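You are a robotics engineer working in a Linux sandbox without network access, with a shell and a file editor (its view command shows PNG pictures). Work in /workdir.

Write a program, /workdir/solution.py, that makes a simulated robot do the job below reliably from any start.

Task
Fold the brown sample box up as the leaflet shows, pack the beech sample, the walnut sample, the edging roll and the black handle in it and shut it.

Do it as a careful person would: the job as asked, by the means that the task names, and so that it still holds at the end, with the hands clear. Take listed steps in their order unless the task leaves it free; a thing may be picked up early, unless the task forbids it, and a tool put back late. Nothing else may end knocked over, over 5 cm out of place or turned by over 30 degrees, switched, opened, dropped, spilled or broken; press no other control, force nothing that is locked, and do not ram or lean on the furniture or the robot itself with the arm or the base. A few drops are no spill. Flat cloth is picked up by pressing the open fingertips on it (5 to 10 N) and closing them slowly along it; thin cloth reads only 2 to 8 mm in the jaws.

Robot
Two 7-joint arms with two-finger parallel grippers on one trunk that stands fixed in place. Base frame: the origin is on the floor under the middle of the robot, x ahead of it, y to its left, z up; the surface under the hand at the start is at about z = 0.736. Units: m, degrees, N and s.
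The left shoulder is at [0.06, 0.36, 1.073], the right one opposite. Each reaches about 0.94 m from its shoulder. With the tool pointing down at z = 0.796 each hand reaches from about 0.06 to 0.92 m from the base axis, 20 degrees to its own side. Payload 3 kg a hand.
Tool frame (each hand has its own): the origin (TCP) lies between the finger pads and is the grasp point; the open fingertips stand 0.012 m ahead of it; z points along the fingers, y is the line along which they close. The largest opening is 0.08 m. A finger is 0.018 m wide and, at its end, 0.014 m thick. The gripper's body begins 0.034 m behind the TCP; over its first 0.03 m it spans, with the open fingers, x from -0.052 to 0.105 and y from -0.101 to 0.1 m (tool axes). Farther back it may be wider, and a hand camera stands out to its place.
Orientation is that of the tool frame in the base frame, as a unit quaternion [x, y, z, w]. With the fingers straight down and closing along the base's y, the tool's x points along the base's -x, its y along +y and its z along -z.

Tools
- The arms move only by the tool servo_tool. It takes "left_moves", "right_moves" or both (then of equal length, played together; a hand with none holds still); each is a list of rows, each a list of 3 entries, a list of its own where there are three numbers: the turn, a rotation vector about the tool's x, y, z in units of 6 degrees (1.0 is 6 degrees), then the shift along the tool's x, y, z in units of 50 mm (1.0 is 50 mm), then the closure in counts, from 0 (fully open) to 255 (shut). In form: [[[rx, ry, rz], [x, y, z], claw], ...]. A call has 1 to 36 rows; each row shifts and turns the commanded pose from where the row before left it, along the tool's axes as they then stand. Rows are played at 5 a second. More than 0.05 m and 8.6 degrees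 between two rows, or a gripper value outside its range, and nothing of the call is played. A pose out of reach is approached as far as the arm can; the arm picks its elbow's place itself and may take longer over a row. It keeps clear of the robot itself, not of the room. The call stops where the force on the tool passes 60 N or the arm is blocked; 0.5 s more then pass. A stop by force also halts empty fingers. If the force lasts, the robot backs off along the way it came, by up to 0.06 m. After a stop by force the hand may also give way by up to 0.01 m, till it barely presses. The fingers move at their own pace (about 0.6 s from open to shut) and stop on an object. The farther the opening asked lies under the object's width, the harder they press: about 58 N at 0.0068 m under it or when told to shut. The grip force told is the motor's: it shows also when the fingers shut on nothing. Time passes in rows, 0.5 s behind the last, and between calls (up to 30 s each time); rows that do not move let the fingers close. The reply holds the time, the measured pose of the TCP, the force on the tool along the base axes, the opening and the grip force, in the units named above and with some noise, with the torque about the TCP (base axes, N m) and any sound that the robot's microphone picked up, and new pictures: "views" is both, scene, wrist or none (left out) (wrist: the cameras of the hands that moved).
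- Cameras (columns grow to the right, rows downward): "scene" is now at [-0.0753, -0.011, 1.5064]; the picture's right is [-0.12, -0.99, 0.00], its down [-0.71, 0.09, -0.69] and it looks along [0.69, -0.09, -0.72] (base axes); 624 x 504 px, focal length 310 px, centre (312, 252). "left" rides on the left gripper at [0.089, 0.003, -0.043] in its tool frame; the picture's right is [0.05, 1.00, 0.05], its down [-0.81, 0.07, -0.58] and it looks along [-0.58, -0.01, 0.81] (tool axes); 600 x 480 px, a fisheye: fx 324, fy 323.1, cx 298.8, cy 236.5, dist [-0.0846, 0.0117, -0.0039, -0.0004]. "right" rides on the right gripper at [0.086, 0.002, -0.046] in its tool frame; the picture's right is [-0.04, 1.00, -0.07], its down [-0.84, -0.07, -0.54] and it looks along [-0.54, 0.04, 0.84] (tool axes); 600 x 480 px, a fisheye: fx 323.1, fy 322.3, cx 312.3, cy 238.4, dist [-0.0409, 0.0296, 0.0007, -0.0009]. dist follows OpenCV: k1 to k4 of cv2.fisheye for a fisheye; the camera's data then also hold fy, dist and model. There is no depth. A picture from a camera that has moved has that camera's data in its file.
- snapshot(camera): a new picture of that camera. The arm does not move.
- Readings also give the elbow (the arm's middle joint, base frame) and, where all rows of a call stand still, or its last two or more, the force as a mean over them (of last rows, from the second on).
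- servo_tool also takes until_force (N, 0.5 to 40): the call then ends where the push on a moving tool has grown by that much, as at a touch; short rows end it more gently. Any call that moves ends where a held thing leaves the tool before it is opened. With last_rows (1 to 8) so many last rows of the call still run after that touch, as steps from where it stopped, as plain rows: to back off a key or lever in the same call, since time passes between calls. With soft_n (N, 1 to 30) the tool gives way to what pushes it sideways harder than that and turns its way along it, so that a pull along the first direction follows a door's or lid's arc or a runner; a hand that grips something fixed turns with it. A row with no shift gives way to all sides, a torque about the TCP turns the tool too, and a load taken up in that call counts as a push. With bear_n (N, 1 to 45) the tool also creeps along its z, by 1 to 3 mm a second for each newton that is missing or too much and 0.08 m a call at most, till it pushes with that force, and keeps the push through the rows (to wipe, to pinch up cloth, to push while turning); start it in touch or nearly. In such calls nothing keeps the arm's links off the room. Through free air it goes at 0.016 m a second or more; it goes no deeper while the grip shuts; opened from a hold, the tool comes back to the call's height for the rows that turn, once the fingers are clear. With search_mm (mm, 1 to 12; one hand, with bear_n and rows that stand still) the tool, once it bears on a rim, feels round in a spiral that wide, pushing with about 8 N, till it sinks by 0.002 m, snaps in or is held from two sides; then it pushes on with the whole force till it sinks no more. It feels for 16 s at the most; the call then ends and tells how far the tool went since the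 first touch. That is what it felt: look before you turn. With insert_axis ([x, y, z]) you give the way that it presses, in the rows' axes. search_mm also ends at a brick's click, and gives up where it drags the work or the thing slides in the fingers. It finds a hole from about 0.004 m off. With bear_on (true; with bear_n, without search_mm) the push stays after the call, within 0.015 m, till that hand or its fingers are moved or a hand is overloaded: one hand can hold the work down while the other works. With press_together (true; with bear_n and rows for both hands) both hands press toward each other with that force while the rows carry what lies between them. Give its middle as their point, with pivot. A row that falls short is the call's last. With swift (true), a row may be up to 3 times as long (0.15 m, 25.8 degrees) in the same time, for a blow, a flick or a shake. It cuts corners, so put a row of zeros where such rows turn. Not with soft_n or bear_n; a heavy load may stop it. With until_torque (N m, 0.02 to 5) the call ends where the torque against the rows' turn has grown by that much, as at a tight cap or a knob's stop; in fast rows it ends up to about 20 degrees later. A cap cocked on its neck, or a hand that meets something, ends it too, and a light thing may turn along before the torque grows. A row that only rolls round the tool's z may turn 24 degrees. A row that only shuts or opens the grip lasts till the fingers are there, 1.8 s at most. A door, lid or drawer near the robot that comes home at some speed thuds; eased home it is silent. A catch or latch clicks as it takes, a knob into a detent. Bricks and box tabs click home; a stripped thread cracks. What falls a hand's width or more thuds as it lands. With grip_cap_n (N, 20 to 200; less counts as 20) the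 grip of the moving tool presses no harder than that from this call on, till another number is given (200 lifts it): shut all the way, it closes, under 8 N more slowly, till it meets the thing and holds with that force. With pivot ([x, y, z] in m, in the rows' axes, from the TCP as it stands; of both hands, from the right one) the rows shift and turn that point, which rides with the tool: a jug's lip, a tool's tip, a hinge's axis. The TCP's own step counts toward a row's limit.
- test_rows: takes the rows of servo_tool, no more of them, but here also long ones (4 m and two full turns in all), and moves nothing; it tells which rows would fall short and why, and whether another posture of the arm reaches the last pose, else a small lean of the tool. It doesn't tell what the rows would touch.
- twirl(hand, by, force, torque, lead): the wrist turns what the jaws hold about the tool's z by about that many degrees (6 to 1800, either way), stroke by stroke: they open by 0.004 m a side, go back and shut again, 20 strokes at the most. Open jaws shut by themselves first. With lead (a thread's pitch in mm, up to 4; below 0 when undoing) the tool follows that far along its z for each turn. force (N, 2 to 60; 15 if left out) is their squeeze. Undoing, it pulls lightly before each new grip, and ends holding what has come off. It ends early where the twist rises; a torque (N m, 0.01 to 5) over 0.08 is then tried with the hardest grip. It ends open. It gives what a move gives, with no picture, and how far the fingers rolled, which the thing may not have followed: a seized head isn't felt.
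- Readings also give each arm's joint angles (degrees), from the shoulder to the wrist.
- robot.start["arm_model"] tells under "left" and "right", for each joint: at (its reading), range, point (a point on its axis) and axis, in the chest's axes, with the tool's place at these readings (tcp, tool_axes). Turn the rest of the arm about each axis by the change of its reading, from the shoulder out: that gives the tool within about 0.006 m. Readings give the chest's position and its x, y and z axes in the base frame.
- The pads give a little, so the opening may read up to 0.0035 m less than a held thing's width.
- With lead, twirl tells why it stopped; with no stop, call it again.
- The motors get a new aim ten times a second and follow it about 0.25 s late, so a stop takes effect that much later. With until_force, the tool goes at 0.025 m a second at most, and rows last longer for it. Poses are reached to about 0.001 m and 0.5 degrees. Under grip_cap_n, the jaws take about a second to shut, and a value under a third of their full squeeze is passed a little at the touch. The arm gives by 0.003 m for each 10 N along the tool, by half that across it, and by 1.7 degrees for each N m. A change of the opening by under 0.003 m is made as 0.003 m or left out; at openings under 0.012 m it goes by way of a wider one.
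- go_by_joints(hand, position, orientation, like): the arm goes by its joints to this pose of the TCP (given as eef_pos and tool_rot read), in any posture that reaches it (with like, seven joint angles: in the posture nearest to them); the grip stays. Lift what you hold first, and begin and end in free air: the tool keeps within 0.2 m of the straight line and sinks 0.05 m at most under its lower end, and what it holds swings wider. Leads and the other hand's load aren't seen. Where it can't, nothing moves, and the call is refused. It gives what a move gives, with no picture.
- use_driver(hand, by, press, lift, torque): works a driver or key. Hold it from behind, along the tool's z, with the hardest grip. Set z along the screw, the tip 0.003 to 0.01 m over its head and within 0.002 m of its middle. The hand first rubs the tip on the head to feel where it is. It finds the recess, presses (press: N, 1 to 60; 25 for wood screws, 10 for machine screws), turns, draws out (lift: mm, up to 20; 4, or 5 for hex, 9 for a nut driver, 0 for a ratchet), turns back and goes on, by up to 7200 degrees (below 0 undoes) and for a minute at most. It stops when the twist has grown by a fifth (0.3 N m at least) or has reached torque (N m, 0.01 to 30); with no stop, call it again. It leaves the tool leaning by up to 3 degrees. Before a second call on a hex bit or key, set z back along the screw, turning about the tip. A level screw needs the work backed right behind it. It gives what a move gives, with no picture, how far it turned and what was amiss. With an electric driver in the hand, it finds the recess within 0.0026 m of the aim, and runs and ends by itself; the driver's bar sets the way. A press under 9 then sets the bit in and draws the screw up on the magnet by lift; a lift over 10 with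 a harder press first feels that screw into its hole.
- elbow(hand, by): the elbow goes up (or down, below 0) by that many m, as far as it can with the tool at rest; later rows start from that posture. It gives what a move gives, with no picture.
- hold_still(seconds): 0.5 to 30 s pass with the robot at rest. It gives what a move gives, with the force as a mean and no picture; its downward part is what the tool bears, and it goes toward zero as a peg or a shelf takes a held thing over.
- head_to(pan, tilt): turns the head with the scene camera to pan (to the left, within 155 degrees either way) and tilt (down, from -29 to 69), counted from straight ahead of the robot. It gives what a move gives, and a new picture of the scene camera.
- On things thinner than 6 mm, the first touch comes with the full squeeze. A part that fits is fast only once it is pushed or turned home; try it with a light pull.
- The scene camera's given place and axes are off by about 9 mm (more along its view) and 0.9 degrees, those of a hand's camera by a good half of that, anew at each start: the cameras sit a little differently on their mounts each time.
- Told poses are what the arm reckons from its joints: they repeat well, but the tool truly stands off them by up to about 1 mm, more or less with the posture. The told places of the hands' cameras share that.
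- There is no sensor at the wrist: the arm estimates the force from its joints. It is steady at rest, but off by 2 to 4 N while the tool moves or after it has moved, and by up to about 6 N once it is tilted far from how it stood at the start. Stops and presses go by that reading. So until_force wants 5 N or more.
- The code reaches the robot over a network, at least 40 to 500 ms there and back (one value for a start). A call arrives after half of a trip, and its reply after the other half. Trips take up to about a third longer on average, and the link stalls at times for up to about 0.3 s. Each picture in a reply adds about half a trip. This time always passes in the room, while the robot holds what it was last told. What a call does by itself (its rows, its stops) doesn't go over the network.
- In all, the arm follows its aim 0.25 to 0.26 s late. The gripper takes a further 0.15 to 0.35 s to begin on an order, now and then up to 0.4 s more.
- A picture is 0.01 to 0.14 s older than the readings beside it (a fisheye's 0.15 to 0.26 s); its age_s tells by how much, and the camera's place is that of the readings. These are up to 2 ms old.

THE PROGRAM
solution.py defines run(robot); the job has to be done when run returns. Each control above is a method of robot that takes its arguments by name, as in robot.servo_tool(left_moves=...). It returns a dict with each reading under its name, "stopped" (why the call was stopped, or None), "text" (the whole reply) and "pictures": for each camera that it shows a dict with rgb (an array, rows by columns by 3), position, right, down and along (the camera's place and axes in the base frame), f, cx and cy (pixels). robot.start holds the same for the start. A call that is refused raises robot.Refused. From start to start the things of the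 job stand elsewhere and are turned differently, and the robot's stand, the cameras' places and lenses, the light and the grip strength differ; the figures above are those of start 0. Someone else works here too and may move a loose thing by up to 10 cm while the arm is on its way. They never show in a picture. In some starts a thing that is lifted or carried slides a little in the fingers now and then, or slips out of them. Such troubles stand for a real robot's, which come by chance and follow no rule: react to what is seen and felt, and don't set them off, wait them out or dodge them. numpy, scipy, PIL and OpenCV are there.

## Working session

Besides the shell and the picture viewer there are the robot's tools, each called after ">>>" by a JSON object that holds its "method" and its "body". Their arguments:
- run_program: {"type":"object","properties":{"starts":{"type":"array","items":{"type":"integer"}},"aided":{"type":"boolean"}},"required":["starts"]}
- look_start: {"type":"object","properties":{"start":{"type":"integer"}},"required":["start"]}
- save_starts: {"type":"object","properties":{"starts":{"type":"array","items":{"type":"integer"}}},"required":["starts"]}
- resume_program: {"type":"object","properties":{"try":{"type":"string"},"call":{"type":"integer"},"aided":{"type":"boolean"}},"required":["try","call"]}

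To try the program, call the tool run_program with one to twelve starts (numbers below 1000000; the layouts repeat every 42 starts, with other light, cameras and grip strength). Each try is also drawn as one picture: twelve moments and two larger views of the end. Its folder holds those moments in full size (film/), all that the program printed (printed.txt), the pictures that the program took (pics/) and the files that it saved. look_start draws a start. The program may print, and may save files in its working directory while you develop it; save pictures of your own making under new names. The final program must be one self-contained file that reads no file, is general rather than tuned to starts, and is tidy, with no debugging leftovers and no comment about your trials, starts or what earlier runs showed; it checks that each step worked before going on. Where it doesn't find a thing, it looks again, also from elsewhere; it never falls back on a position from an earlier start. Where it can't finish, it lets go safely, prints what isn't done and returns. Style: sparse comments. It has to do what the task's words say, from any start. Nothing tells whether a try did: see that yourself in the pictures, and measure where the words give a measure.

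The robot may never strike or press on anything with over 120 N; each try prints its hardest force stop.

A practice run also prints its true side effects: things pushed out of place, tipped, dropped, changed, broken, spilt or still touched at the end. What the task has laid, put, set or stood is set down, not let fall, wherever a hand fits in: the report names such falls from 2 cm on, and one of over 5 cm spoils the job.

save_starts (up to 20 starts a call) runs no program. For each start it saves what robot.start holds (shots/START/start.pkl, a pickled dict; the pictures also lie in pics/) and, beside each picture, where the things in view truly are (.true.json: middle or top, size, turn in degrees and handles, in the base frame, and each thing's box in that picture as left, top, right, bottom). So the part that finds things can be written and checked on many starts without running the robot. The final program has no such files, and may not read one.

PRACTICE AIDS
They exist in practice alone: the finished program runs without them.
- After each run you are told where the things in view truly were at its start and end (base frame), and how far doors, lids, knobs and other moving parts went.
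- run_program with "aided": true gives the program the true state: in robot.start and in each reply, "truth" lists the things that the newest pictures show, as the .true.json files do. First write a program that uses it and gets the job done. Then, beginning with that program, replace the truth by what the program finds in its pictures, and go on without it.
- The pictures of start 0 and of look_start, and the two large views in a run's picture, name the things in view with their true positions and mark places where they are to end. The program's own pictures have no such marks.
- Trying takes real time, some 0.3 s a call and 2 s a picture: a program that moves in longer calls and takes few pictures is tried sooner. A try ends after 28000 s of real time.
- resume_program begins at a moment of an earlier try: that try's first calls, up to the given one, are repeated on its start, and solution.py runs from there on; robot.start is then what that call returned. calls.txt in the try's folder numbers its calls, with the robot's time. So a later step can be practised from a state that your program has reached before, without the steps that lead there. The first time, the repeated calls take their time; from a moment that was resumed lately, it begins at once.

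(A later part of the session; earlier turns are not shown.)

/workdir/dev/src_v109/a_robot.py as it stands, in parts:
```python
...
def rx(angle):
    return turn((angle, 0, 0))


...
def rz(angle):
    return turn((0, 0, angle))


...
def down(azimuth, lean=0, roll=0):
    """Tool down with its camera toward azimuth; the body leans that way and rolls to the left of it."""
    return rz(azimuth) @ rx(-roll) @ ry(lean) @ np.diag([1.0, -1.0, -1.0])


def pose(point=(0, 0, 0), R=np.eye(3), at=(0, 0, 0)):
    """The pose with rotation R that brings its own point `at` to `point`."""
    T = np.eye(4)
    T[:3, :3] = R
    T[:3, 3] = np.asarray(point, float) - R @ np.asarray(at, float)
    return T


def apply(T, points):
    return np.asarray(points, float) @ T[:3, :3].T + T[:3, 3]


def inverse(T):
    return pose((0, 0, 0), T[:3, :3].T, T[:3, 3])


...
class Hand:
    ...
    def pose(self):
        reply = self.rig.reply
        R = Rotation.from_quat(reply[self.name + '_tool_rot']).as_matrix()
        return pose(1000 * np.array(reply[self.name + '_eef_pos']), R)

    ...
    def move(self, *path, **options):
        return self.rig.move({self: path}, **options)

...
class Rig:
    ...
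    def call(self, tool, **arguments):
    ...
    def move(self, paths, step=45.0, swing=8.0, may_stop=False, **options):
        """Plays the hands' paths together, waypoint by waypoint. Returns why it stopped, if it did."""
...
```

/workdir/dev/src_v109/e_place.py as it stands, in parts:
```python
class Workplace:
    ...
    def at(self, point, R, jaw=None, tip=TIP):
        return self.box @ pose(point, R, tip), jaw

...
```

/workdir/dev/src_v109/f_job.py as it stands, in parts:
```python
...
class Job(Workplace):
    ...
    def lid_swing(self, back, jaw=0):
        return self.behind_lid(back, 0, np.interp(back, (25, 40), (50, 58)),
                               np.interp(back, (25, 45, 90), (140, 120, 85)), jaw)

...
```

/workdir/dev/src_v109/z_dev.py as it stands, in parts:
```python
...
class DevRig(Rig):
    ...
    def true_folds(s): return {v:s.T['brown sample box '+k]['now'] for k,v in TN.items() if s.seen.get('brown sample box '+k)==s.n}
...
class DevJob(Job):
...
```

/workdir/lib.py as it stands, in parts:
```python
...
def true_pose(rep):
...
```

View /workdir/dev/a.png

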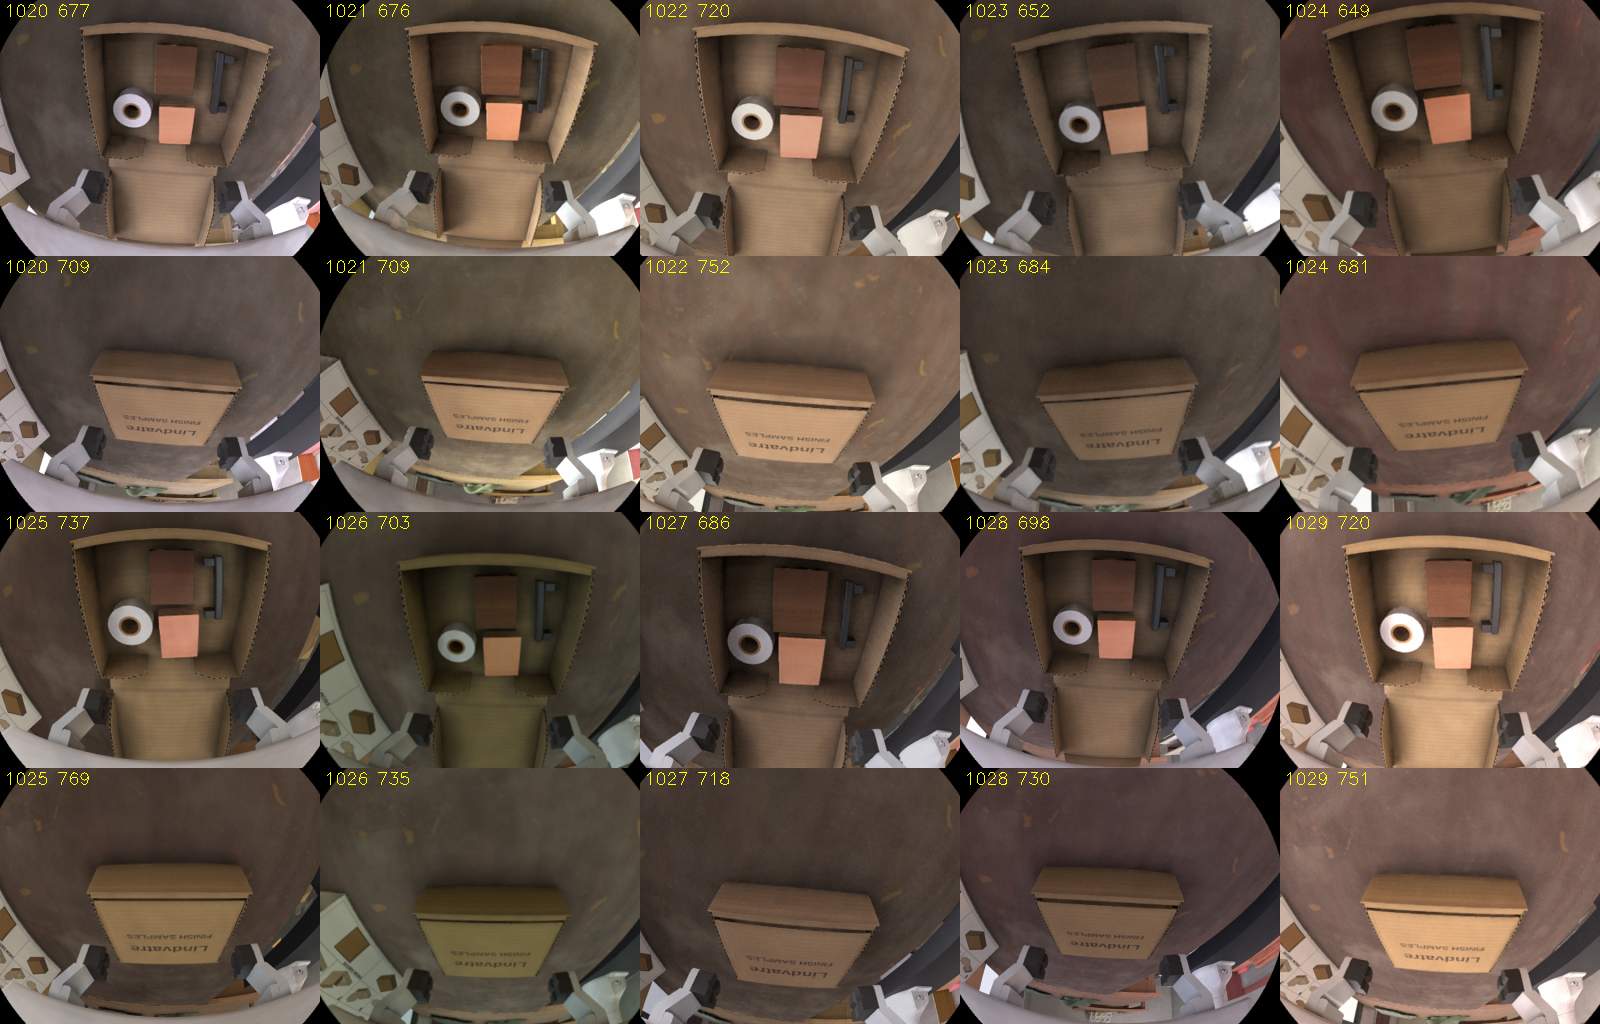

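>>> {"method": "run_program", "body": {"starts": [1030,1031,1032,1033,1034,1035,1036,1037,1038,1039]}}

```text
start 1030: the program ran to its end; ended at 1403 s after 761 calls; force stops 0; side effects: none; picture: runs/111_start1030/film.png
truly, at the start (base frame, m): brown sample box middle [0.682, 0.057, 0.75], turned 9.0 degrees; beech sample middle [0.715, -0.166, 0.758], turned -117.0 degrees; brown sample box inside top [0.682, 0.059, 0.752], turned 9.0 degrees; walnut sample middle [0.63, -0.242, 0.758], turned -172.0 degrees; edging roll middle [0.784, -0.365, 0.758], turned 155.0 degrees; black handle middle [0.822, -0.254, 0.755], turned 66.0 degrees; brown sample box left back ear middle [0.556, 0.144, 0.75], turned to 0.0 degrees (shut 90.0, open 0.0); brown sample box left side middle [0.572, 0.04, 0.75], turned to 0.0 degrees (shut 90.0, open 0.0); brown sample box left lid wing middle [0.549, 0.249, 0.75], turned to 0.0 degrees (shut 90.0, open 0.0); brown sample box back wall middle [0.665, 0.162, 0.75], turned to -0.0 degrees (shut 90.0, open 0.0); brown sample box left front ear middle [0.589, -0.067, 0.75], turned to -0.0 degrees (shut 90.0, open 0.0); brown sample box lid middle [0.649, 0.262, 0.75], turned to 0.0 degrees (shut 90.0, open 0.0); brown sample box front wall middle [0.699, -0.048, 0.75], turned to -0.0 degrees (shut 90.0, open 0.0); brown sample box wall top middle [0.703, -0.075, 0.75], turned to -0.0 degrees (shut 90.0, open 0.0); brown sample box right back ear middle [0.775, 0.179, 0.75], turned to 0.0 degrees (shut 90.0, open 0.0); brown sample box lid flap middle [0.634, 0.357, 0.75], turned to 0.0 degrees (shut 90.0, open 0.0)
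truly, at the end (base frame, m): brown sample box middle [0.578, -0.128, 0.75], turned 10.0 degrees; beech sample middle [0.558, -0.087, 0.761], turned 14.0 degrees; brown sample box inside top [0.577, -0.127, 0.752], turned 10.0 degrees; walnut sample middle [0.581, -0.154, 0.761], turned -168.0 degrees; edging roll middle [0.622, -0.093, 0.761], turned 124.0 degrees; black handle middle [0.524, -0.153, 0.758], turned 94.0 degrees; aerial coupler middle [0.516, -0.613, 0.767], turned -92.0 degrees; large grommet cover middle [0.586, -0.627, 0.766], turned -92.0 degrees; large grommet middle [0.671, -0.631, 0.763], turned -92.0 degrees; brown sample box wall top middle [0.591, -0.206, 0.799], turned to 90.6 degrees (shut 90.0, open 0.0); brown sample box front wall middle [0.591, -0.209, 0.775], turned to 89.4 degrees (shut 90.0, open 0.0)
truly, parts that move: brown sample box left back ear turns from 90 (shut) to 0 (open) degrees: 0 at the start, -31.1 to 153.2 on the way, 89.7 at the end; brown sample box left side turns from 90 (shut) to 0 (open) degrees: 0 at the start, 0 to 147.5 on the way, 91.3 at the end; brown sample box left lid wing turns from 90 (shut) to 0 (open) degrees: 0 at the start, 0 to 155.7 on the way, 91.6 at the end; brown sample box back wall turns from 90 (shut) to 0 (open) degrees: -0 at the start, -2.3 to 73.2 on the way, 40 at the end; brown sample box left front ear turns from 90 (shut) to 0 (open) degrees: -0 at the start, -31.1 to 146 on the way, 89.6 at the end; brown sample box lid turns from 90 (shut) to 0 (open) degrees: 0 at the start, -1.2 to 9.9 on the way, -0.1 at the end; brown sample box front wall turns from 90 (shut) to 0 (open) degrees: -0 at the start, -8.9 to 90.8 on the way, 89.4 at the end; brown sample box wall top turns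 from 90 (shut) to 0 (open) degrees: -0 at the start, -4.3 to 97.6 on the way, 90.6 at the end
Stopped while shutting the box: the box is not where it should be. Not done: shutting the box.

start 1031: the program ran to its end; ended at 1296 s after 674 calls; force stops 0; side effects: none; picture: runs/111_start1031/film.png
truly, at the start (base frame, m): brown sample box middle [0.71, 0.0, 0.74], turned -14.0 degrees; beech sample middle [0.531, -0.37, 0.748], turned 174.0 degrees; brown sample box inside top [0.711, 0.002, 0.742], turned -14.0 degrees; walnut sample middle [0.707, -0.427, 0.748], turned 120.0 degrees; edging roll middle [0.775, -0.346, 0.749], turned 97.0 degrees; black handle middle [0.628, -0.273, 0.744], turned 62.0 degrees; brown sample box left side middle [0.603, 0.028, 0.74], turned to 0.0 degrees (shut 90.0, open 0.0); brown sample box left back ear middle [0.629, 0.13, 0.74], turned to 0.0 degrees (shut 90.0, open 0.0); brown sample box left front ear middle [0.576, -0.076, 0.74], turned to -0.0 degrees (shut 90.0, open 0.0); brown sample box left lid wing middle [0.665, 0.229, 0.74], turned to 0.0 degrees (shut 90.0, open 0.0); brown sample box front wall middle [0.684, -0.103, 0.74], turned to -0.0 degrees (shut 90.0, open 0.0); brown sample box back wall middle [0.737, 0.103, 0.74], turned to -0.0 degrees (shut 90.0, open 0.0); brown sample box wall top middle [0.677, -0.13, 0.74], turned to -0.0 degrees (shut 90.0, open 0.0); brown sample box inner wall middle [0.67, -0.156, 0.74], turned to 0.0 degrees (shut 90.0, open 0.0); aerial coupler middle [0.572, -0.65, 0.757], turned -92.0 degrees; brown sample box lid middle [0.762, 0.201, 0.74], turned to 0.0 degrees (shut 90.0, open 0.0)
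truly, at the end (base frame, m): brown sample box inside top [0.544, 0.065, 0.742], turned 10.0 degrees; aerial coupler middle [0.572, -0.65, 0.757], turned -92.0 degrees; large grommet cover middle [0.642, -0.665, 0.756], turned -92.0 degrees; large grommet middle [0.726, -0.668, 0.753], turned -92.0 degrees
truly, parts that move: brown sample box left side turns from 90 (shut) to 0 (open) degrees: 0 at the start, 0 to 155.1 on the way, 90.5 at the end; brown sample box left back ear turns from 90 (shut) to 0 (open) degrees: 0 at the start, -60 to 152.7 on the way, 89.5 at the end; brown sample box left front ear turns from 90 (shut) to 0 (open) degrees: -0 at the start, -60.1 to 146.7 on the way, 89.6 at the end; brown sample box left lid wing turns from 90 (shut) to 0 (open) degrees: 0 at the start, 0 to 156.1 on the way, 92.1 at the end; brown sample box front wall turns from 90 (shut) to 0 (open) degrees: -0 at the start, -0 to 90.8 on the way, 89.4 at the end; brown sample box back wall turns from 90 (shut) to 0 (open) degrees: -0 at the start, -1.4 to 90.5 on the way, 87.4 at the end; brown sample box wall top turns from 90 (shut) to 0 (open) degrees: -0 at the start, -0 to 97.4 on the way, 90.3 at the end; brown sample box inner wall turns from 90 (shut) to 0 (open) degrees: 0 at the start, 0 to 110.9 on the way, 88.8 at the end
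The box is folded, packed and shut.

start 1032: the program ran to its end; ended at 1210 s after 674 calls; force stops 0; side effects: none; picture: runs/111_start1032/film.png
truly, at the start (base frame, m): brown sample box middle [0.614, 0.277, 0.74], turned -3.0 degrees; beech sample middle [0.753, 0.001, 0.747], turned -169.0 degrees; brown sample box inside top [0.614, 0.279, 0.742], turned -3.0 degrees; walnut sample middle [0.867, -0.045, 0.747], turned -135.0 degrees; edging roll middle [0.494, 0.027, 0.748], turned 172.0 degrees; black handle middle [0.623, -0.176, 0.745], turned 14.0 degrees; brown sample box left side middle [0.503, 0.283, 0.74], turned to 0.0 degrees (shut 90.0, open 0.0); brown sample box back wall middle [0.62, 0.383, 0.74], turned to -0.0 degrees (shut 90.0, open 0.0); brown sample box front wall middle [0.608, 0.171, 0.74], turned to -0.0 degrees (shut 90.0, open 0.0); brown sample box left back ear middle [0.509, 0.389, 0.74], turned to 0.0 degrees (shut 90.0, open 0.0); brown sample box left front ear middle [0.497, 0.176, 0.74], turned to -0.0 degrees (shut 90.0, open 0.0); brown sample box wall top middle [0.607, 0.143, 0.74], turned to -0.0 degrees (shut 90.0, open 0.0); brown sample box right side middle [0.725, 0.271, 0.74], turned to 0.0 degrees (shut 90.0, open 0.0); brown sample box inner wall middle [0.605, 0.116, 0.74], turned to 0.0 degrees (shut 90.0, open 0.0); brown sample box right back ear middle [0.731, 0.376, 0.74], turned to 0.0 degrees (shut 90.0, open 0.0); brown sample box right front ear middle [0.719, 0.163, 0.74], turned to -0.0 degrees (shut 90.0, open 0.0)
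truly, at the end (base frame, m): brown sample box middle [0.547, 0.069, 0.74], turned 10.0 degrees; aerial coupler middle [0.496, -0.365, 0.757], turned -94.0 degrees; large grommet cover middle [0.565, -0.381, 0.756], turned -94.0 degrees; large grommet middle [0.649, -0.387, 0.753], turned -94.0 degrees
truly, parts that move: brown sample box left side turns from 90 (shut) to 0 (open) degrees: 0 at the start, 0 to 150.6 on the way, 90.1 at the end; brown sample box back wall turns from 90 (shut) to 0 (open) degrees: -0 at the start, -1.3 to 90.5 on the way, 87.4 at the end; brown sample box front wall turns from 90 (shut) to 0 (open) degrees: -0 at the start, -1.8 to 90.8 on the way, 89.4 at the end; brown sample box left back ear turns from 90 (shut) to 0 (open) degrees: 0 at the start, -44.2 to 154 on the way, 89.4 at the end; brown sample box left front ear turns from 90 (shut) to 0 (open) degrees: -0 at the start, -44.2 to 147.4 on the way, 89.6 at the end; brown sample box wall top turns from 90 (shut) to 0 (open) degrees: -0 at the start, -0.3 to 97.4 on the way, 90.1 at the end; brown sample box right side turns from 90 (shut) to 0 (open) degrees: 0 at the start, 0 to 154.2 on the way, 91.5 at the end; brown sample box inner wall turns from 90 (shut) to 0 (open) degrees: 0 at the start, -0.1 to 109.2 on the way, 89.1 at the end
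The box is folded, packed and shut.

start 1033: the program ran to its end; ended at 1172 s after 627 calls; force stops 0; side effects: none; picture: runs/111_start1033/film.png
truly, at the start (base frame, m): brown sample box middle [0.663, 0.19, 0.738], turned -3.0 degrees; beech sample middle [0.528, -0.047, 0.745], turned -48.0 degrees; brown sample box inside top [0.663, 0.192, 0.739], turned -3.0 degrees; walnut sample middle [0.661, -0.295, 0.745], turned 111.0 degrees; edging roll middle [0.784, -0.119, 0.745], turned -170.0 degrees; black handle middle [0.597, -0.173, 0.742], turned -88.0 degrees; aerial coupler middle [0.535, -0.51, 0.755], turned -86.0 degrees; large grommet cover middle [0.606, -0.517, 0.754], turned -86.0 degrees; large grommet middle [0.691, -0.511, 0.751], turned -86.0 degrees; brown sample box left side middle [0.552, 0.196, 0.738], turned to 0.0 degrees (shut 90.0, open 0.0); brown sample box left front ear middle [0.546, 0.089, 0.738], turned to -0.0 degrees (shut 90.0, open 0.0); brown sample box left back ear middle [0.558, 0.302, 0.738], turned to 0.0 degrees (shut 90.0, open 0.0); brown sample box front wall middle [0.657, 0.084, 0.738], turned to -0.0 degrees (shut 90.0, open 0.0); brown sample box wall top middle [0.655, 0.056, 0.738], turned to -0.0 degrees (shut 90.0, open 0.0); brown sample box back wall middle [0.668, 0.296, 0.738], turned to -0.0 degrees (shut 90.0, open 0.0); brown sample box inner wall middle [0.654, 0.029, 0.738], turned to 0.0 degrees (shut 90.0, open 0.0)
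truly, at the end (base frame, m): aerial coupler middle [0.535, -0.51, 0.755], turned -86.0 degrees; large grommet cover middle [0.606, -0.517, 0.754], turned -86.0 degrees; large grommet middle [0.691, -0.511, 0.751], turned -86.0 degrees
truly, parts that move: brown sample box left side turns from 90 (shut) to 0 (open) degrees: 0 at the start, 0 to 155.8 on the way, 90.2 at the end; brown sample box left front ear turns from 90 (shut) to 0 (open) degrees: -0 at the start, -62.2 to 151.5 on the way, 89.6 at the end; brown sample box left back ear turns from 90 (shut) to 0 (open) degrees: 0 at the start, -62.2 to 153.9 on the way, 89.4 at the end; brown sample box front wall turns from 90 (shut) to 0 (open) degrees: -0 at the start, -1.1 to 91 on the way, 89.4 at the end; brown sample box wall top turns from 90 (shut) to 0 (open) degrees: -0 at the start, -1.5 to 97.9 on the way, 90.2 at the end; brown sample box back wall turns from 90 (shut) to 0 (open) degrees: -0 at the start, -1.3 to 90.5 on the way, 87.4 at the end; brown sample box inner wall turns from 90 (shut) to 0 (open) degrees: 0 at the start, -1.5 to 109.8 on the way, 89 at the end; brown sample box left lid wing turns from 90 (shut) to 0 (open) degrees: 0 at the start, 0 to 156.4 on the way, 92.3 at the end
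The box is folded, packed and shut.

start 1034: the program ran to its end; ended at 1116 s after 649 calls; force stops 0; side effects: none; picture: runs/111_start1034/film.png
truly, at the start (base frame, m): brown sample box middle [0.478, 0.223, 0.746], turned -13.0 degrees; beech sample middle [0.766, -0.003, 0.753], turned 34.0 degrees; brown sample box inside top [0.478, 0.224, 0.748], turned -13.0 degrees; walnut sample middle [0.632, -0.061, 0.753], turned -143.0 degrees; edging roll middle [0.761, -0.104, 0.755], turned -14.0 degrees; black handle middle [0.633, -0.177, 0.751], turned 78.0 degrees; brown sample box right side middle [0.586, 0.197, 0.746], turned to 0.0 degrees (shut 90.0, open 0.0); brown sample box front wall middle [0.453, 0.119, 0.746], turned to -0.0 degrees (shut 90.0, open 0.0); brown sample box right front ear middle [0.561, 0.092, 0.746], turned to -0.0 degrees (shut 90.0, open 0.0); brown sample box wall top middle [0.447, 0.092, 0.746], turned to -0.0 degrees (shut 90.0, open 0.0); brown sample box back wall middle [0.502, 0.326, 0.746], turned to -0.0 degrees (shut 90.0, open 0.0); brown sample box right back ear middle [0.61, 0.3, 0.746], turned to 0.0 degrees (shut 90.0, open 0.0); brown sample box inner wall middle [0.441, 0.065, 0.746], turned to 0.0 degrees (shut 90.0, open 0.0); brown sample box left side middle [0.37, 0.248, 0.746], turned to 0.0 degrees (shut 90.0, open 0.0); brown sample box left front ear middle [0.345, 0.144, 0.746], turned to -0.0 degrees (shut 90.0, open 0.0); brown sample box left back ear middle [0.394, 0.351, 0.746], turned to 0.0 degrees (shut 90.0, open 0.0)
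truly, at the end (base frame, m): aerial coupler middle [0.484, -0.431, 0.764], turned -92.0 degrees; large grommet cover middle [0.554, -0.446, 0.763], turned -92.0 degrees; large grommet middle [0.639, -0.449, 0.76], turned -92.0 degrees
truly, parts that move: brown sample box right side turns from 90 (shut) to 0 (open) degrees: 0 at the start, 0 to 153.7 on the way, 91.5 at the end; brown sample box front wall turns from 90 (shut) to 0 (open) degrees: -0 at the start, -0 to 90.9 on the way, 89.4 at the end; brown sample box right front ear turns from 90 (shut) to 0 (open) degrees: -0 at the start, -55.4 to 149.3 on the way, 89.6 at the end; brown sample box wall top turns from 90 (shut) to 0 (open) degrees: -0 at the start, -0 to 97.3 on the way, 87.9 at the end; brown sample box back wall turns from 90 (shut) to 0 (open) degrees: -0 at the start, -1.4 to 90.5 on the way, 87.4 at the end; brown sample box right back ear turns from 90 (shut) to 0 (open) degrees: 0 at the start, -55.4 to 154.9 on the way, 89.5 at the end; brown sample box inner wall turns from 90 (shut) to 0 (open) degrees: 0 at the start, 0 to 109.5 on the way, 91.3 at the end; brown sample box left side turns from 90 (shut) to 0 (open) degrees: 0 at the start, 0 to 152.8 on the way, 90.3 at the end
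The box is folded, packed and shut.

start 1035: the program ran to its end; ended at 1267 s after 626 calls; force stops 0; side effects: none; picture: runs/111_start1035/film.png
truly, at the start (base frame, m): brown sample box middle [0.626, -0.001, 0.734], turned 108.0 degrees; beech sample middle [0.608, -0.248, 0.742], turned -6.0 degrees; brown sample box inside top [0.625, -0.001, 0.736], turned 108.0 degrees; walnut sample middle [0.695, -0.217, 0.742], turned -144.0 degrees; edging roll middle [0.931, -0.292, 0.742], turned -111.0 degrees; black handle middle [0.781, -0.301, 0.739], turned 50.0 degrees; brown sample box right back ear middle [0.491, 0.073, 0.734], turned to 0.0 degrees (shut 90.0, open 0.0); brown sample box right lid wing middle [0.395, 0.031, 0.734], turned to 0.0 degrees (shut 90.0, open 0.0); brown sample box back wall middle [0.525, -0.033, 0.734], turned to -0.0 degrees (shut 90.0, open 0.0); brown sample box right side middle [0.592, 0.105, 0.734], turned to 0.0 degrees (shut 90.0, open 0.0); brown sample box lid middle [0.429, -0.064, 0.734], turned to 0.0 degrees (shut 90.0, open 0.0); brown sample box lid flap middle [0.337, -0.094, 0.734], turned to 0.0 degrees (shut 90.0, open 0.0); brown sample box left back ear middle [0.56, -0.139, 0.734], turned to 0.0 degrees (shut 90.0, open 0.0); brown sample box left lid wing middle [0.457, -0.161, 0.734], turned to 0.0 degrees (shut 90.0, open 0.0); brown sample box right front ear middle [0.694, 0.138, 0.734], turned to -0.0 degrees (shut 90.0, open 0.0); brown sample box left side middle [0.66, -0.106, 0.734], turned to 0.0 degrees (shut 90.0, open 0.0)
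truly, at the end (base frame, m): aerial coupler middle [0.574, -0.62, 0.751], turned -92.0 degrees; large grommet cover middle [0.643, -0.635, 0.75], turned -92.0 degrees; large grommet middle [0.728, -0.639, 0.747], turned -92.0 degrees
truly, parts that move: brown sample box right back ear turns from 90 (shut) to 0 (open) degrees: 0 at the start, -54.1 to 154.9 on the way, 90.4 at the end; brown sample box right lid wing turns from 90 (shut) to 0 (open) degrees: 0 at the start, 0 to 155.7 on the way, 92.3 at the end; brown sample box back wall turns from 90 (shut) to 0 (open) degrees: -0 at the start, -1.3 to 90.5 on the way, 87.4 at the end; brown sample box right side turns from 90 (shut) to 0 (open) degrees: 0 at the start, 0 to 153.3 on the way, 91.5 at the end; brown sample box lid turns from 90 (shut) to 0 (open) degrees: 0 at the start, -2.7 to 92 on the way, 92 at the end; brown sample box lid flap turns from 90 (shut) to 0 (open) degrees: 0 at the start, -0.7 to 107 on the way, 87.5 at the end; brown sample box left back ear turns from 90 (shut) to 0 (open) degrees: 0 at the start, -58.5 to 153.1 on the way, 90 at the end; brown sample box left lid wing turns from 90 (shut) to 0 (open) degrees: 0 at the start, 0 to 154.3 on the way, 91.4 at the end
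The box is folded, packed and shut.

start 1036: the program ran to its end; ended at 1287 s after 650 calls; force stops 0; side effects: none; picture: runs/111_start1036/film.png
truly, at the start (base frame, m): brown sample box middle [0.597, 0.133, 0.732], turned 136.0 degrees; beech sample middle [0.838, -0.144, 0.74], turned -122.0 degrees; brown sample box inside top [0.596, 0.132, 0.733], turned 136.0 degrees; walnut sample middle [0.715, -0.109, 0.74], turned 87.0 degrees; edging roll middle [0.673, -0.18, 0.74], turned -9.0 degrees; black handle middle [0.846, -0.243, 0.737], turned -112.0 degrees; brown sample box left lid wing middle [0.523, -0.088, 0.732], turned to 0.0 degrees (shut 90.0, open 0.0); brown sample box right side middle [0.517, 0.211, 0.732], turned to 0.0 degrees (shut 90.0, open 0.0); brown sample box front wall middle [0.671, 0.21, 0.732], turned to -0.0 degrees (shut 90.0, open 0.0); brown sample box lid flap middle [0.386, -0.085, 0.732], turned to 0.0 degrees (shut 90.0, open 0.0); brown sample box right front ear middle [0.592, 0.288, 0.732], turned to -0.0 degrees (shut 90.0, open 0.0); brown sample box left back ear middle [0.603, -0.02, 0.732], turned to 0.0 degrees (shut 90.0, open 0.0); brown sample box wall top middle [0.69, 0.23, 0.732], turned to -0.0 degrees (shut 90.0, open 0.0); brown sample box lid middle [0.453, -0.016, 0.732], turned to 0.0 degrees (shut 90.0, open 0.0); brown sample box back wall middle [0.523, 0.057, 0.732], turned to -0.0 degrees (shut 90.0, open 0.0); brown sample box inner wall middle [0.709, 0.25, 0.732], turned to 0.0 degrees (shut 90.0, open 0.0)
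truly, at the end (base frame, m): brown sample box inside top [0.546, 0.064, 0.733], turned 10.0 degrees; aerial coupler middle [0.559, -0.527, 0.749], turned -92.0 degrees; large grommet cover middle [0.628, -0.542, 0.748], turned -92.0 degrees; large grommet middle [0.713, -0.545, 0.745], turned -92.0 degrees
truly, parts that move: brown sample box left lid wing turns from 90 (shut) to 0 (open) degrees: 0 at the start, 0 to 155.1 on the way, 91.5 at the end; brown sample box right side turns from 90 (shut) to 0 (open) degrees: 0 at the start, 0 to 154 on the way, 91.5 at the end; brown sample box front wall turns from 90 (shut) to 0 (open) degrees: -0 at the start, -0.2 to 90.8 on the way, 89.4 at the end; brown sample box lid flap turns from 90 (shut) to 0 (open) degrees: 0 at the start, -1.1 to 105.5 on the way, 87.2 at the end; brown sample box right front ear turns from 90 (shut) to 0 (open) degrees: -0 at the start, -56.5 to 147.5 on the way, 89.6 at the end; brown sample box left back ear turns from 90 (shut) to 0 (open) degrees: 0 at the start, -43.9 to 154.4 on the way, 89.4 at the end; brown sample box wall top turns from 90 (shut) to 0 (open) degrees: -0 at the start, -0 to 98.1 on the way, 90.1 at the end; brown sample box lid turns from 90 (shut) to 0 (open) degrees: 0 at the start, -2.6 to 92.4 on the way, 92.4 at the end
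The box is folded, packed and shut.

start 1037: the program ran to its end; ended at 1185 s after 657 calls; force stops 0; side effects: none; picture: runs/111_start1037/film.png
truly, at the start (base frame, m): brown sample box middle [0.629, 0.287, 0.75], turned 37.0 degrees; beech sample middle [0.748, -0.072, 0.757], turned 94.0 degrees; brown sample box inside top [0.628, 0.288, 0.751], turned 37.0 degrees; walnut sample middle [0.62, -0.081, 0.757], turned 103.0 degrees; edging roll middle [0.802, -0.145, 0.757], turned 158.0 degrees; black handle middle [0.653, -0.195, 0.755], turned -63.0 degrees; brown sample box front wall middle [0.693, 0.201, 0.75], turned to -0.0 degrees (shut 90.0, open 0.0); brown sample box wall top middle [0.709, 0.179, 0.75], turned to -0.0 degrees (shut 90.0, open 0.0); brown sample box left side middle [0.54, 0.22, 0.75], turned to 0.0 degrees (shut 90.0, open 0.0); brown sample box right side middle [0.719, 0.353, 0.75], turned to 0.0 degrees (shut 90.0, open 0.0); brown sample box inner wall middle [0.726, 0.157, 0.75], turned to 0.0 degrees (shut 90.0, open 0.0); brown sample box left front ear middle [0.604, 0.134, 0.75], turned to -0.0 degrees (shut 90.0, open 0.0); brown sample box right front ear middle [0.782, 0.267, 0.75], turned to -0.0 degrees (shut 90.0, open 0.0); brown sample box back wall middle [0.566, 0.372, 0.75], turned to -0.0 degrees (shut 90.0, open 0.0); brown sample box left back ear middle [0.477, 0.305, 0.75], turned to 0.0 degrees (shut 90.0, open 0.0); brown sample box right back ear middle [0.655, 0.438, 0.75], turned to 0.0 degrees (shut 90.0, open 0.0)
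truly, at the end (base frame, m): brown sample box middle [0.545, 0.064, 0.75], turned 10.0 degrees; brown sample box inside top [0.545, 0.066, 0.751], turned 10.0 degrees; aerial coupler middle [0.502, -0.43, 0.767], turned -92.0 degrees; large grommet cover middle [0.572, -0.444, 0.766], turned -92.0 degrees; large grommet middle [0.657, -0.446, 0.763], turned -92.0 degrees
truly, parts that move: brown sample box front wall turns from 90 (shut) to 0 (open) degrees: -0 at the start, -0.7 to 90.9 on the way, 89.4 at the end; brown sample box wall top turns from 90 (shut) to 0 (open) degrees: -0 at the start, -0 to 97.6 on the way, 90.7 at the end; brown sample box left side turns from 90 (shut) to 0 (open) degrees: 0 at the start, 0 to 151.2 on the way, 90 at the end; brown sample box right side turns from 90 (shut) to 0 (open) degrees: 0 at the start, 0 to 152.3 on the way, 91.3 at the end; brown sample box inner wall turns from 90 (shut) to 0 (open) degrees: 0 at the start, 0 to 110.1 on the way, 88.5 at the end; brown sample box left front ear turns from 90 (shut) to 0 (open) degrees: -0 at the start, -46.3 to 147.4 on the way, 89.6 at the end; brown sample box right front ear turns from 90 (shut) to 0 (open) degrees: -0 at the start, -50.5 to 147.1 on the way, 89.6 at the end; brown sample box back wall turns from 90 (shut) to 0 (open) degrees: -0 at the start, -1.3 to 90.5 on the way, 87.4 at the end
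The box is folded, packed and shut.

start 1038: the program ran to its end; ended at 1170 s after 670 calls; force stops 0; side effects: none; picture: runs/111_start1038/film.png
truly, at the start (base frame, m): brown sample box middle [0.654, 0.046, 0.737], turned 2.0 degrees; beech sample middle [0.742, -0.326, 0.744], turned 57.0 degrees; brown sample box inside top [0.654, 0.048, 0.738], turned 2.0 degrees; walnut sample middle [0.636, -0.358, 0.744], turned 70.0 degrees; edging roll middle [0.817, -0.153, 0.745], turned -55.0 degrees; black handle middle [0.74, -0.254, 0.741], turned 79.0 degrees; brown sample box left side middle [0.543, 0.042, 0.737], turned to 0.0 degrees (shut 90.0, open 0.0); brown sample box left back ear middle [0.539, 0.147, 0.737], turned to 0.0 degrees (shut 90.0, open 0.0); brown sample box back wall middle [0.65, 0.152, 0.737], turned to -0.0 degrees (shut 90.0, open 0.0); brown sample box left lid wing middle [0.545, 0.252, 0.737], turned to 0.0 degrees (shut 90.0, open 0.0); brown sample box left front ear middle [0.548, -0.066, 0.737], turned to -0.0 degrees (shut 90.0, open 0.0); aerial coupler middle [0.567, -0.58, 0.754], turned -91.0 degrees; brown sample box lid middle [0.645, 0.253, 0.737], turned to 0.0 degrees (shut 90.0, open 0.0); brown sample box front wall middle [0.659, -0.06, 0.737], turned to -0.0 degrees (shut 90.0, open 0.0); brown sample box wall top middle [0.66, -0.088, 0.737], turned to -0.0 degrees (shut 90.0, open 0.0); brown sample box right side middle [0.765, 0.051, 0.737], turned to 0.0 degrees (shut 90.0, open 0.0)
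truly, at the end (base frame, m): brown sample box middle [0.546, 0.065, 0.737], turned 10.0 degrees; aerial coupler middle [0.567, -0.58, 0.754], turned -91.0 degrees; large grommet cover middle [0.636, -0.594, 0.753], turned -91.0 degrees; large grommet middle [0.721, -0.596, 0.75], turned -91.0 degrees
truly, parts that move: brown sample box left side turns from 90 (shut) to 0 (open) degrees: 0 at the start, 0 to 153.3 on the way, 90.9 at the end; brown sample box left back ear turns from 90 (shut) to 0 (open) degrees: 0 at the start, -54 to 154.2 on the way, 89.5 at the end; brown sample box back wall turns from 90 (shut) to 0 (open) degrees: -0 at the start, -1.4 to 90.5 on the way, 87.4 at the end; brown sample box left lid wing turns from 90 (shut) to 0 (open) degrees: 0 at the start, 0 to 155.1 on the way, 91.7 at the end; brown sample box left front ear turns from 90 (shut) to 0 (open) degrees: -0 at the start, -54.1 to 147.1 on the way, 89.6 at the end; brown sample box lid turns from 90 (shut) to 0 (open) degrees: 0 at the start, -3 to 92.3 on the way, 92.3 at the end; brown sample box front wall turns from 90 (shut) to 0 (open) degrees: -0 at the start, -0 to 91 on the way, 89.4 at the end; brown sample box wall top turns from 90 (shut) to 0 (open) degrees: -0 at the start, -0 to 98 on the way, 90.3 at the end
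The box is folded, packed and shut.

start 1039: the program ran to its end; ended at 828 s after 664 calls; force stops 0; side effects: none; picture: runs/111_start1039/film.png
truly, at the start (base frame, m): brown sample box middle [0.585, 0.226, 0.732], turned 132.0 degrees; beech sample middle [0.586, -0.101, 0.74], turned 32.0 degrees; brown sample box inside top [0.583, 0.225, 0.734], turned 132.0 degrees; walnut sample middle [0.839, -0.223, 0.74], turned -91.0 degrees; edging roll middle [0.586, -0.192, 0.741], turned 72.0 degrees; black handle middle [0.656, 0.006, 0.737], turned 70.0 degrees; brown sample box right side middle [0.511, 0.309, 0.732], turned to 0.0 degrees (shut 90.0, open 0.0); brown sample box right back ear middle [0.432, 0.239, 0.732], turned to 0.0 degrees (shut 90.0, open 0.0); brown sample box back wall middle [0.505, 0.155, 0.732], turned to -0.0 degrees (shut 90.0, open 0.0); brown sample box right front ear middle [0.591, 0.38, 0.732], turned to -0.0 degrees (shut 90.0, open 0.0); brown sample box right lid wing middle [0.36, 0.161, 0.732], turned to 0.0 degrees (shut 90.0, open 0.0); brown sample box front wall middle [0.664, 0.296, 0.732], turned to -0.0 degrees (shut 90.0, open 0.0); brown sample box lid middle [0.43, 0.088, 0.732], turned to 0.0 degrees (shut 90.0, open 0.0); aerial coupler middle [0.609, -0.5, 0.749], turned -83.0 degrees; brown sample box left side middle [0.658, 0.143, 0.732], turned to 0.0 degrees (shut 90.0, open 0.0); brown sample box left back ear middle [0.579, 0.072, 0.732], turned to 0.0 degrees (shut 90.0, open 0.0)
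truly, at the end (base frame, m): brown sample box middle [0.585, 0.226, 0.732], turned 132.0 degrees; beech sample middle [0.68, -0.125, 0.74], turned -1.0 degrees; brown sample box inside top [0.583, 0.225, 0.734], turned 132.0 degrees; walnut sample middle [0.839, -0.223, 0.74], turned -91.0 degrees; edging roll middle [0.586, -0.192, 0.741], turned 72.0 degrees; black handle middle [0.656, 0.006, 0.737], turned 70.0 degrees; aerial coupler middle [0.609, -0.5, 0.749], turned -83.0 degrees; large grommet cover middle [0.68, -0.503, 0.748], turned -83.0 degrees; brown sample box right front ear middle [0.591, 0.38, 0.732], turned to -0.0 degrees (shut 90.0, open 0.0); brown sample box right side middle [0.511, 0.309, 0.732], turned to 0.0 degrees (shut 90.0, open 0.0); large grommet middle [0.765, -0.493, 0.745], turned -83.0 degrees; brown sample box right back ear middle [0.432, 0.238, 0.732], turned to 0.0 degrees (shut 90.0, open 0.0); brown sample box front wall middle [0.664, 0.296, 0.732], turned to 0.0 degrees (shut 90.0, open 0.0); brown sample box wall top middle [0.685, 0.315, 0.732], turned to -0.0 degrees (shut 90.0, open 0.0); brown sample box inner wall middle [0.705, 0.333, 0.732], turned to -0.0 degrees (shut 90.0, open 0.0)
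truly, parts that move: brown sample box right side turns from 90 (shut) to 0 (open) degrees: 0 at the start, 0 to 0 on the way, 0 at the end; brown sample box right back ear turns from 90 (shut) to 0 (open) degrees: 0 at the start, 0 to 0 on the way, 0 at the end; brown sample box back wall turns from 90 (shut) to 0 (open) degrees: -0 at the start, -0 to -0 on the way, 0 at the end; brown sample box right front ear turns from 90 (shut) to 0 (open) degrees: -0 at the start, -0 to -0 on the way, -0 at the end; brown sample box right lid wing turns from 90 (shut) to 0 (open) degrees: 0 at the start, 0 to 0 on the way, 0 at the end; brown sample box front wall turns from 90 (shut) to 0 (open) degrees: -0 at the start, -0 to -0 on the way, 0 at the end; brown sample box lid turns from 90 (shut) to 0 (open) degrees: 0 at the start, 0 to 0 on the way, -0 at the end; brown sample box left side turns from 90 (shut) to 0 (open) degrees: 0 at the start, 0 to 0 on the way, 0 at the end
Stopped while making room: the walnut sample could not be taken. Not done: making room, folding the sides, folding the ears, folding the front wall, folding the back wall, folding the lid wings, folding the lid flap, packing the beech sample, packing the walnut sample, packing the edging roll, packing the black handle, shutting the box.
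```

```bash
cd /workdir && cat > dev/p.py <<'EOF'
import cv2,glob,numpy as np,sys
# p.py 111_1030 first last [width]: montage of the program's own pictures
a,b=sys.argv[1].split('_'); w=int(sys.argv[4]) if len(sys.argv)>4 else 380
n=lambda f:int(f.split('/')[-1].split('_')[0])
fs=[f for f in sorted(glob.glob(f'/workdir/runs/{a}_start{b}/pics/*.png'),key=n) if int(sys.argv[2])<=n(f)<=int(sys.argv[3])]
L=[]
for f in fs:
    im=cv2.resize(cv2.imread(f),(w,w*4//5),interpolation=cv2.INTER_AREA); cv2.putText(im,f.split('/')[-1][:-4],(4,16),0,0.55,(0,255,255),1); L.append(im)
k=min(4,len(L)); L+=[0*L[0]]*(-len(L)%k)
cv2.imwrite('/workdir/dev/a.png',np.vstack([np.hstack(L[i:i+k]) for i in range(0,len(L),k)]))
EOF
ls runs/111_start1030/pics | grep png | tail -32 | sed 's/.png//' | tr '\n' ' '; echo; ls runs/111_start1039/pics | grep png | head -45 | sed 's/.png//'| tr '\n' ' '; echo; awk 'NR>=650 && NR<=725 {printf "%s:%s:%s ",$1,$2,substr($4,1,2)}' runs/111_start1030/calls.txt
```

```text
665_right 679_right 681_right 685_right 688_right 703_right 705_right 737_right 745_right 747_right 749_scene 751_scene 755_right 757_right 764_right 766_right 768_scene 770_scene 773_right 775_right 782_right 784_right 786_scene 788_scene 791_right 793_right 801_right 803_right 805_scene 807_scene 810_right 812_right 
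000_left 000_right 000_scene 002_scene 004_scene 008_left 011_left 015_left 029_right 034_right 037_right 041_right 044_right 048_right 056_right 059_right 076_right 083_right 087_right 094_right 097_right 104_right 107_right 114_right 117_right 124_right 127_right 134_right 137_right 148_right 150_right 154_right 158_right 161_right 164_right 169_right 172_right 179_right 182_right 188_right 191_right 198_right 201_right 207_right 211_right 
650:1208.7:ho 651:1208.8:sn 652:1211.6:se 653:1214.1:go 654:1215.6:se 655:1217.8:se 656:1218.6:se 657:1219.4:se 658:1221.0:go 659:1225.8:se 660:1227.6:se 661:1229.4:se 662:1233.0:ho 663:1233.8:se 664:1237.0:se 665:1238.6:se 666:1241.0:se 667:1244.8:se 668:1246.1:se 669:1247.2:se 670:1248.2:se 671:1249.2:se 672:1250.0:se 673:1251.4:se 674:1259.0:ho 675:1259.8:se 676:1260.8:se 677:1263.8:se 678:1264.9:se 679:1266.3:go 680:1271.9:ho 681:1273.0:ho 682:1273.1:sn 683:1275.0:se 684:1276.0:se 685:1278.2:go 686:1279.7:se 687:1283.1:se 688:1286.9:se 689:1288.0:ho 690:1288.1:sn 691:1289.3:ho 692:1289.4:sn 693:1294.5:se 694:1295.6:he 695:1296.8:ho 696:1296.9:sn 697:1301.9:se 698:1303.0:go 699:1304.1:ho 700:1304.2:sn 701:1305.4:ho 702:1305.5:sn 703:1307.3:se 704:1308.3:se 705:1309.8:se 706:1313.6:se 707:1317.4:se 708:1318.5:ho 709:1318.6:sn 710:1319.8:ho 711:1319.9:sn 712:1324.2:se 713:1325.3:he 714:1326.4:ho 715:1326.5:sn 716:1331.5:se 717:1332.6:ho 718:1332.7:sn 719:1333.9:ho 720:1334.0:sn 721:1335.8:se 722:1336.8:se 723:1339.0:se 724:1342.9:se 725:1346.7:se 
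```

```bash
cd /workdir && python3 dev/p.py 111_1030 705 755 && cp dev/a.png dev/b.png && python3 dev/p.py 111_1039 76 107
```

```text
(no output)
```

View /workdir/dev/b.png

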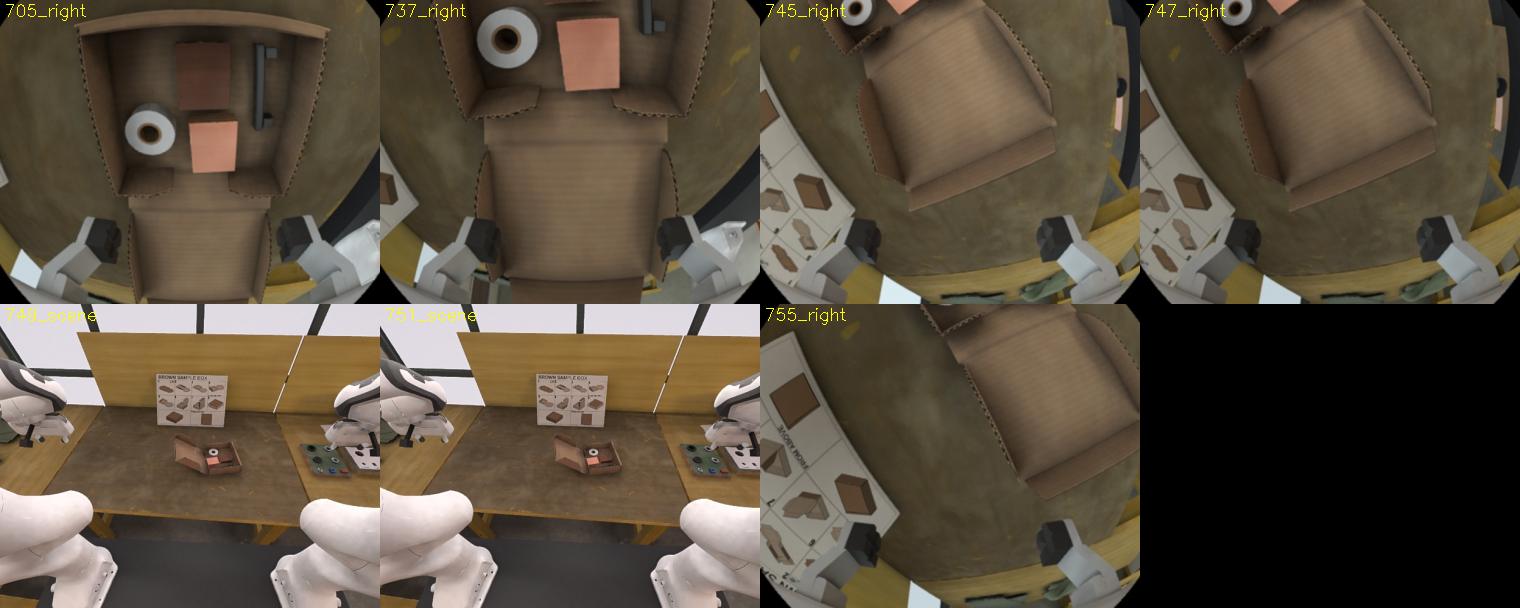

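View /workdir/dev/a.png

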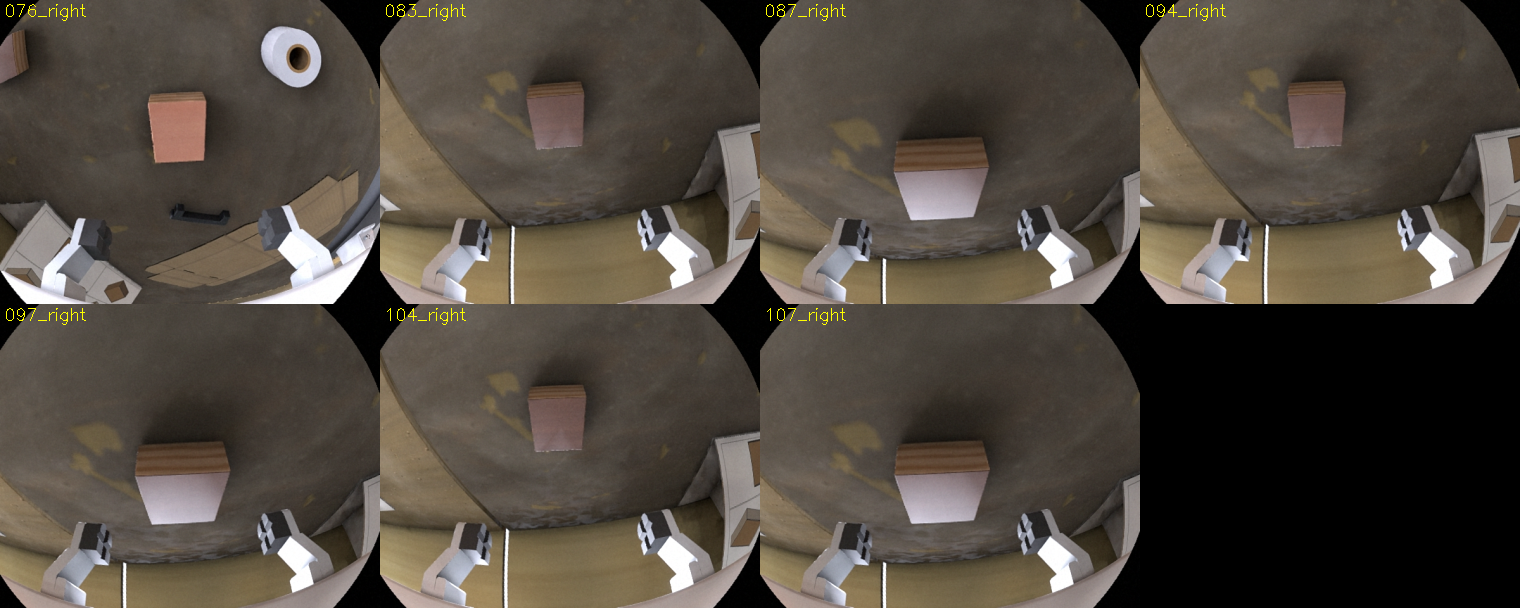

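```bash
cd /workdir && cat > /tmp/x.py <<'EOF'
def run(robot):
    j=DevJob(robot); rig=j.rig; l,r=j.left,j.right
    log('F',r.force,l.force,r.gap)
    for c in ('scene','right'): rig.call('snapshot',camera=c)
    t=rig.T['brown sample box']; x=true_pose(dict(truth=rig.trep['truth']))
    j.box=pose((1000*x[0],1000*x[1],1000*t['foot_top_z'][0]),rz(x[2])); rig.job=j
    log(x,rig.true_folds(),apply(inverse(j.box)@r.pose,(9,0,12)))
    l.move(j.at((0, 340, 110), rx(-45) @ down(180), 0))
    for back in range(25,91,10):
        l.move(*[j.lid_swing(b,np.interp(b,(40,80),(0,80))) for b in (back,back+5)]); rig.call('snapshot',camera='right')
EOF
dev/build "$(cat /tmp/x.py)"; grep -E " (shut|hold|touch) " runs/105_start342/trace.txt | tail -22 | head -9 | cut -c1-170
```

```text
668 touch servo t1278
669 touch servo t1280 r:e 0.5 -0.6 3.1 r:F -0 1 8
670 hold servo t1281 r:e 0.5 -0.5 6.9 r:F -3 1 18
671 hold servo t1283 r:e 1.5 -0.8 4.0 r:F 2 1 10
672 shut servo t1288 back=87 lid=5
673 shut servo t1290 back=90 lid=28 l:F 1 1 3
674 shut servo t1291 lid=48
675 shut hold_ t1295 l:e 0.0 0.7 0.7
676 shut servo t1296 flap=58 r:e -0.0 -0.7 -0.3 r:F 2 1 -2
```

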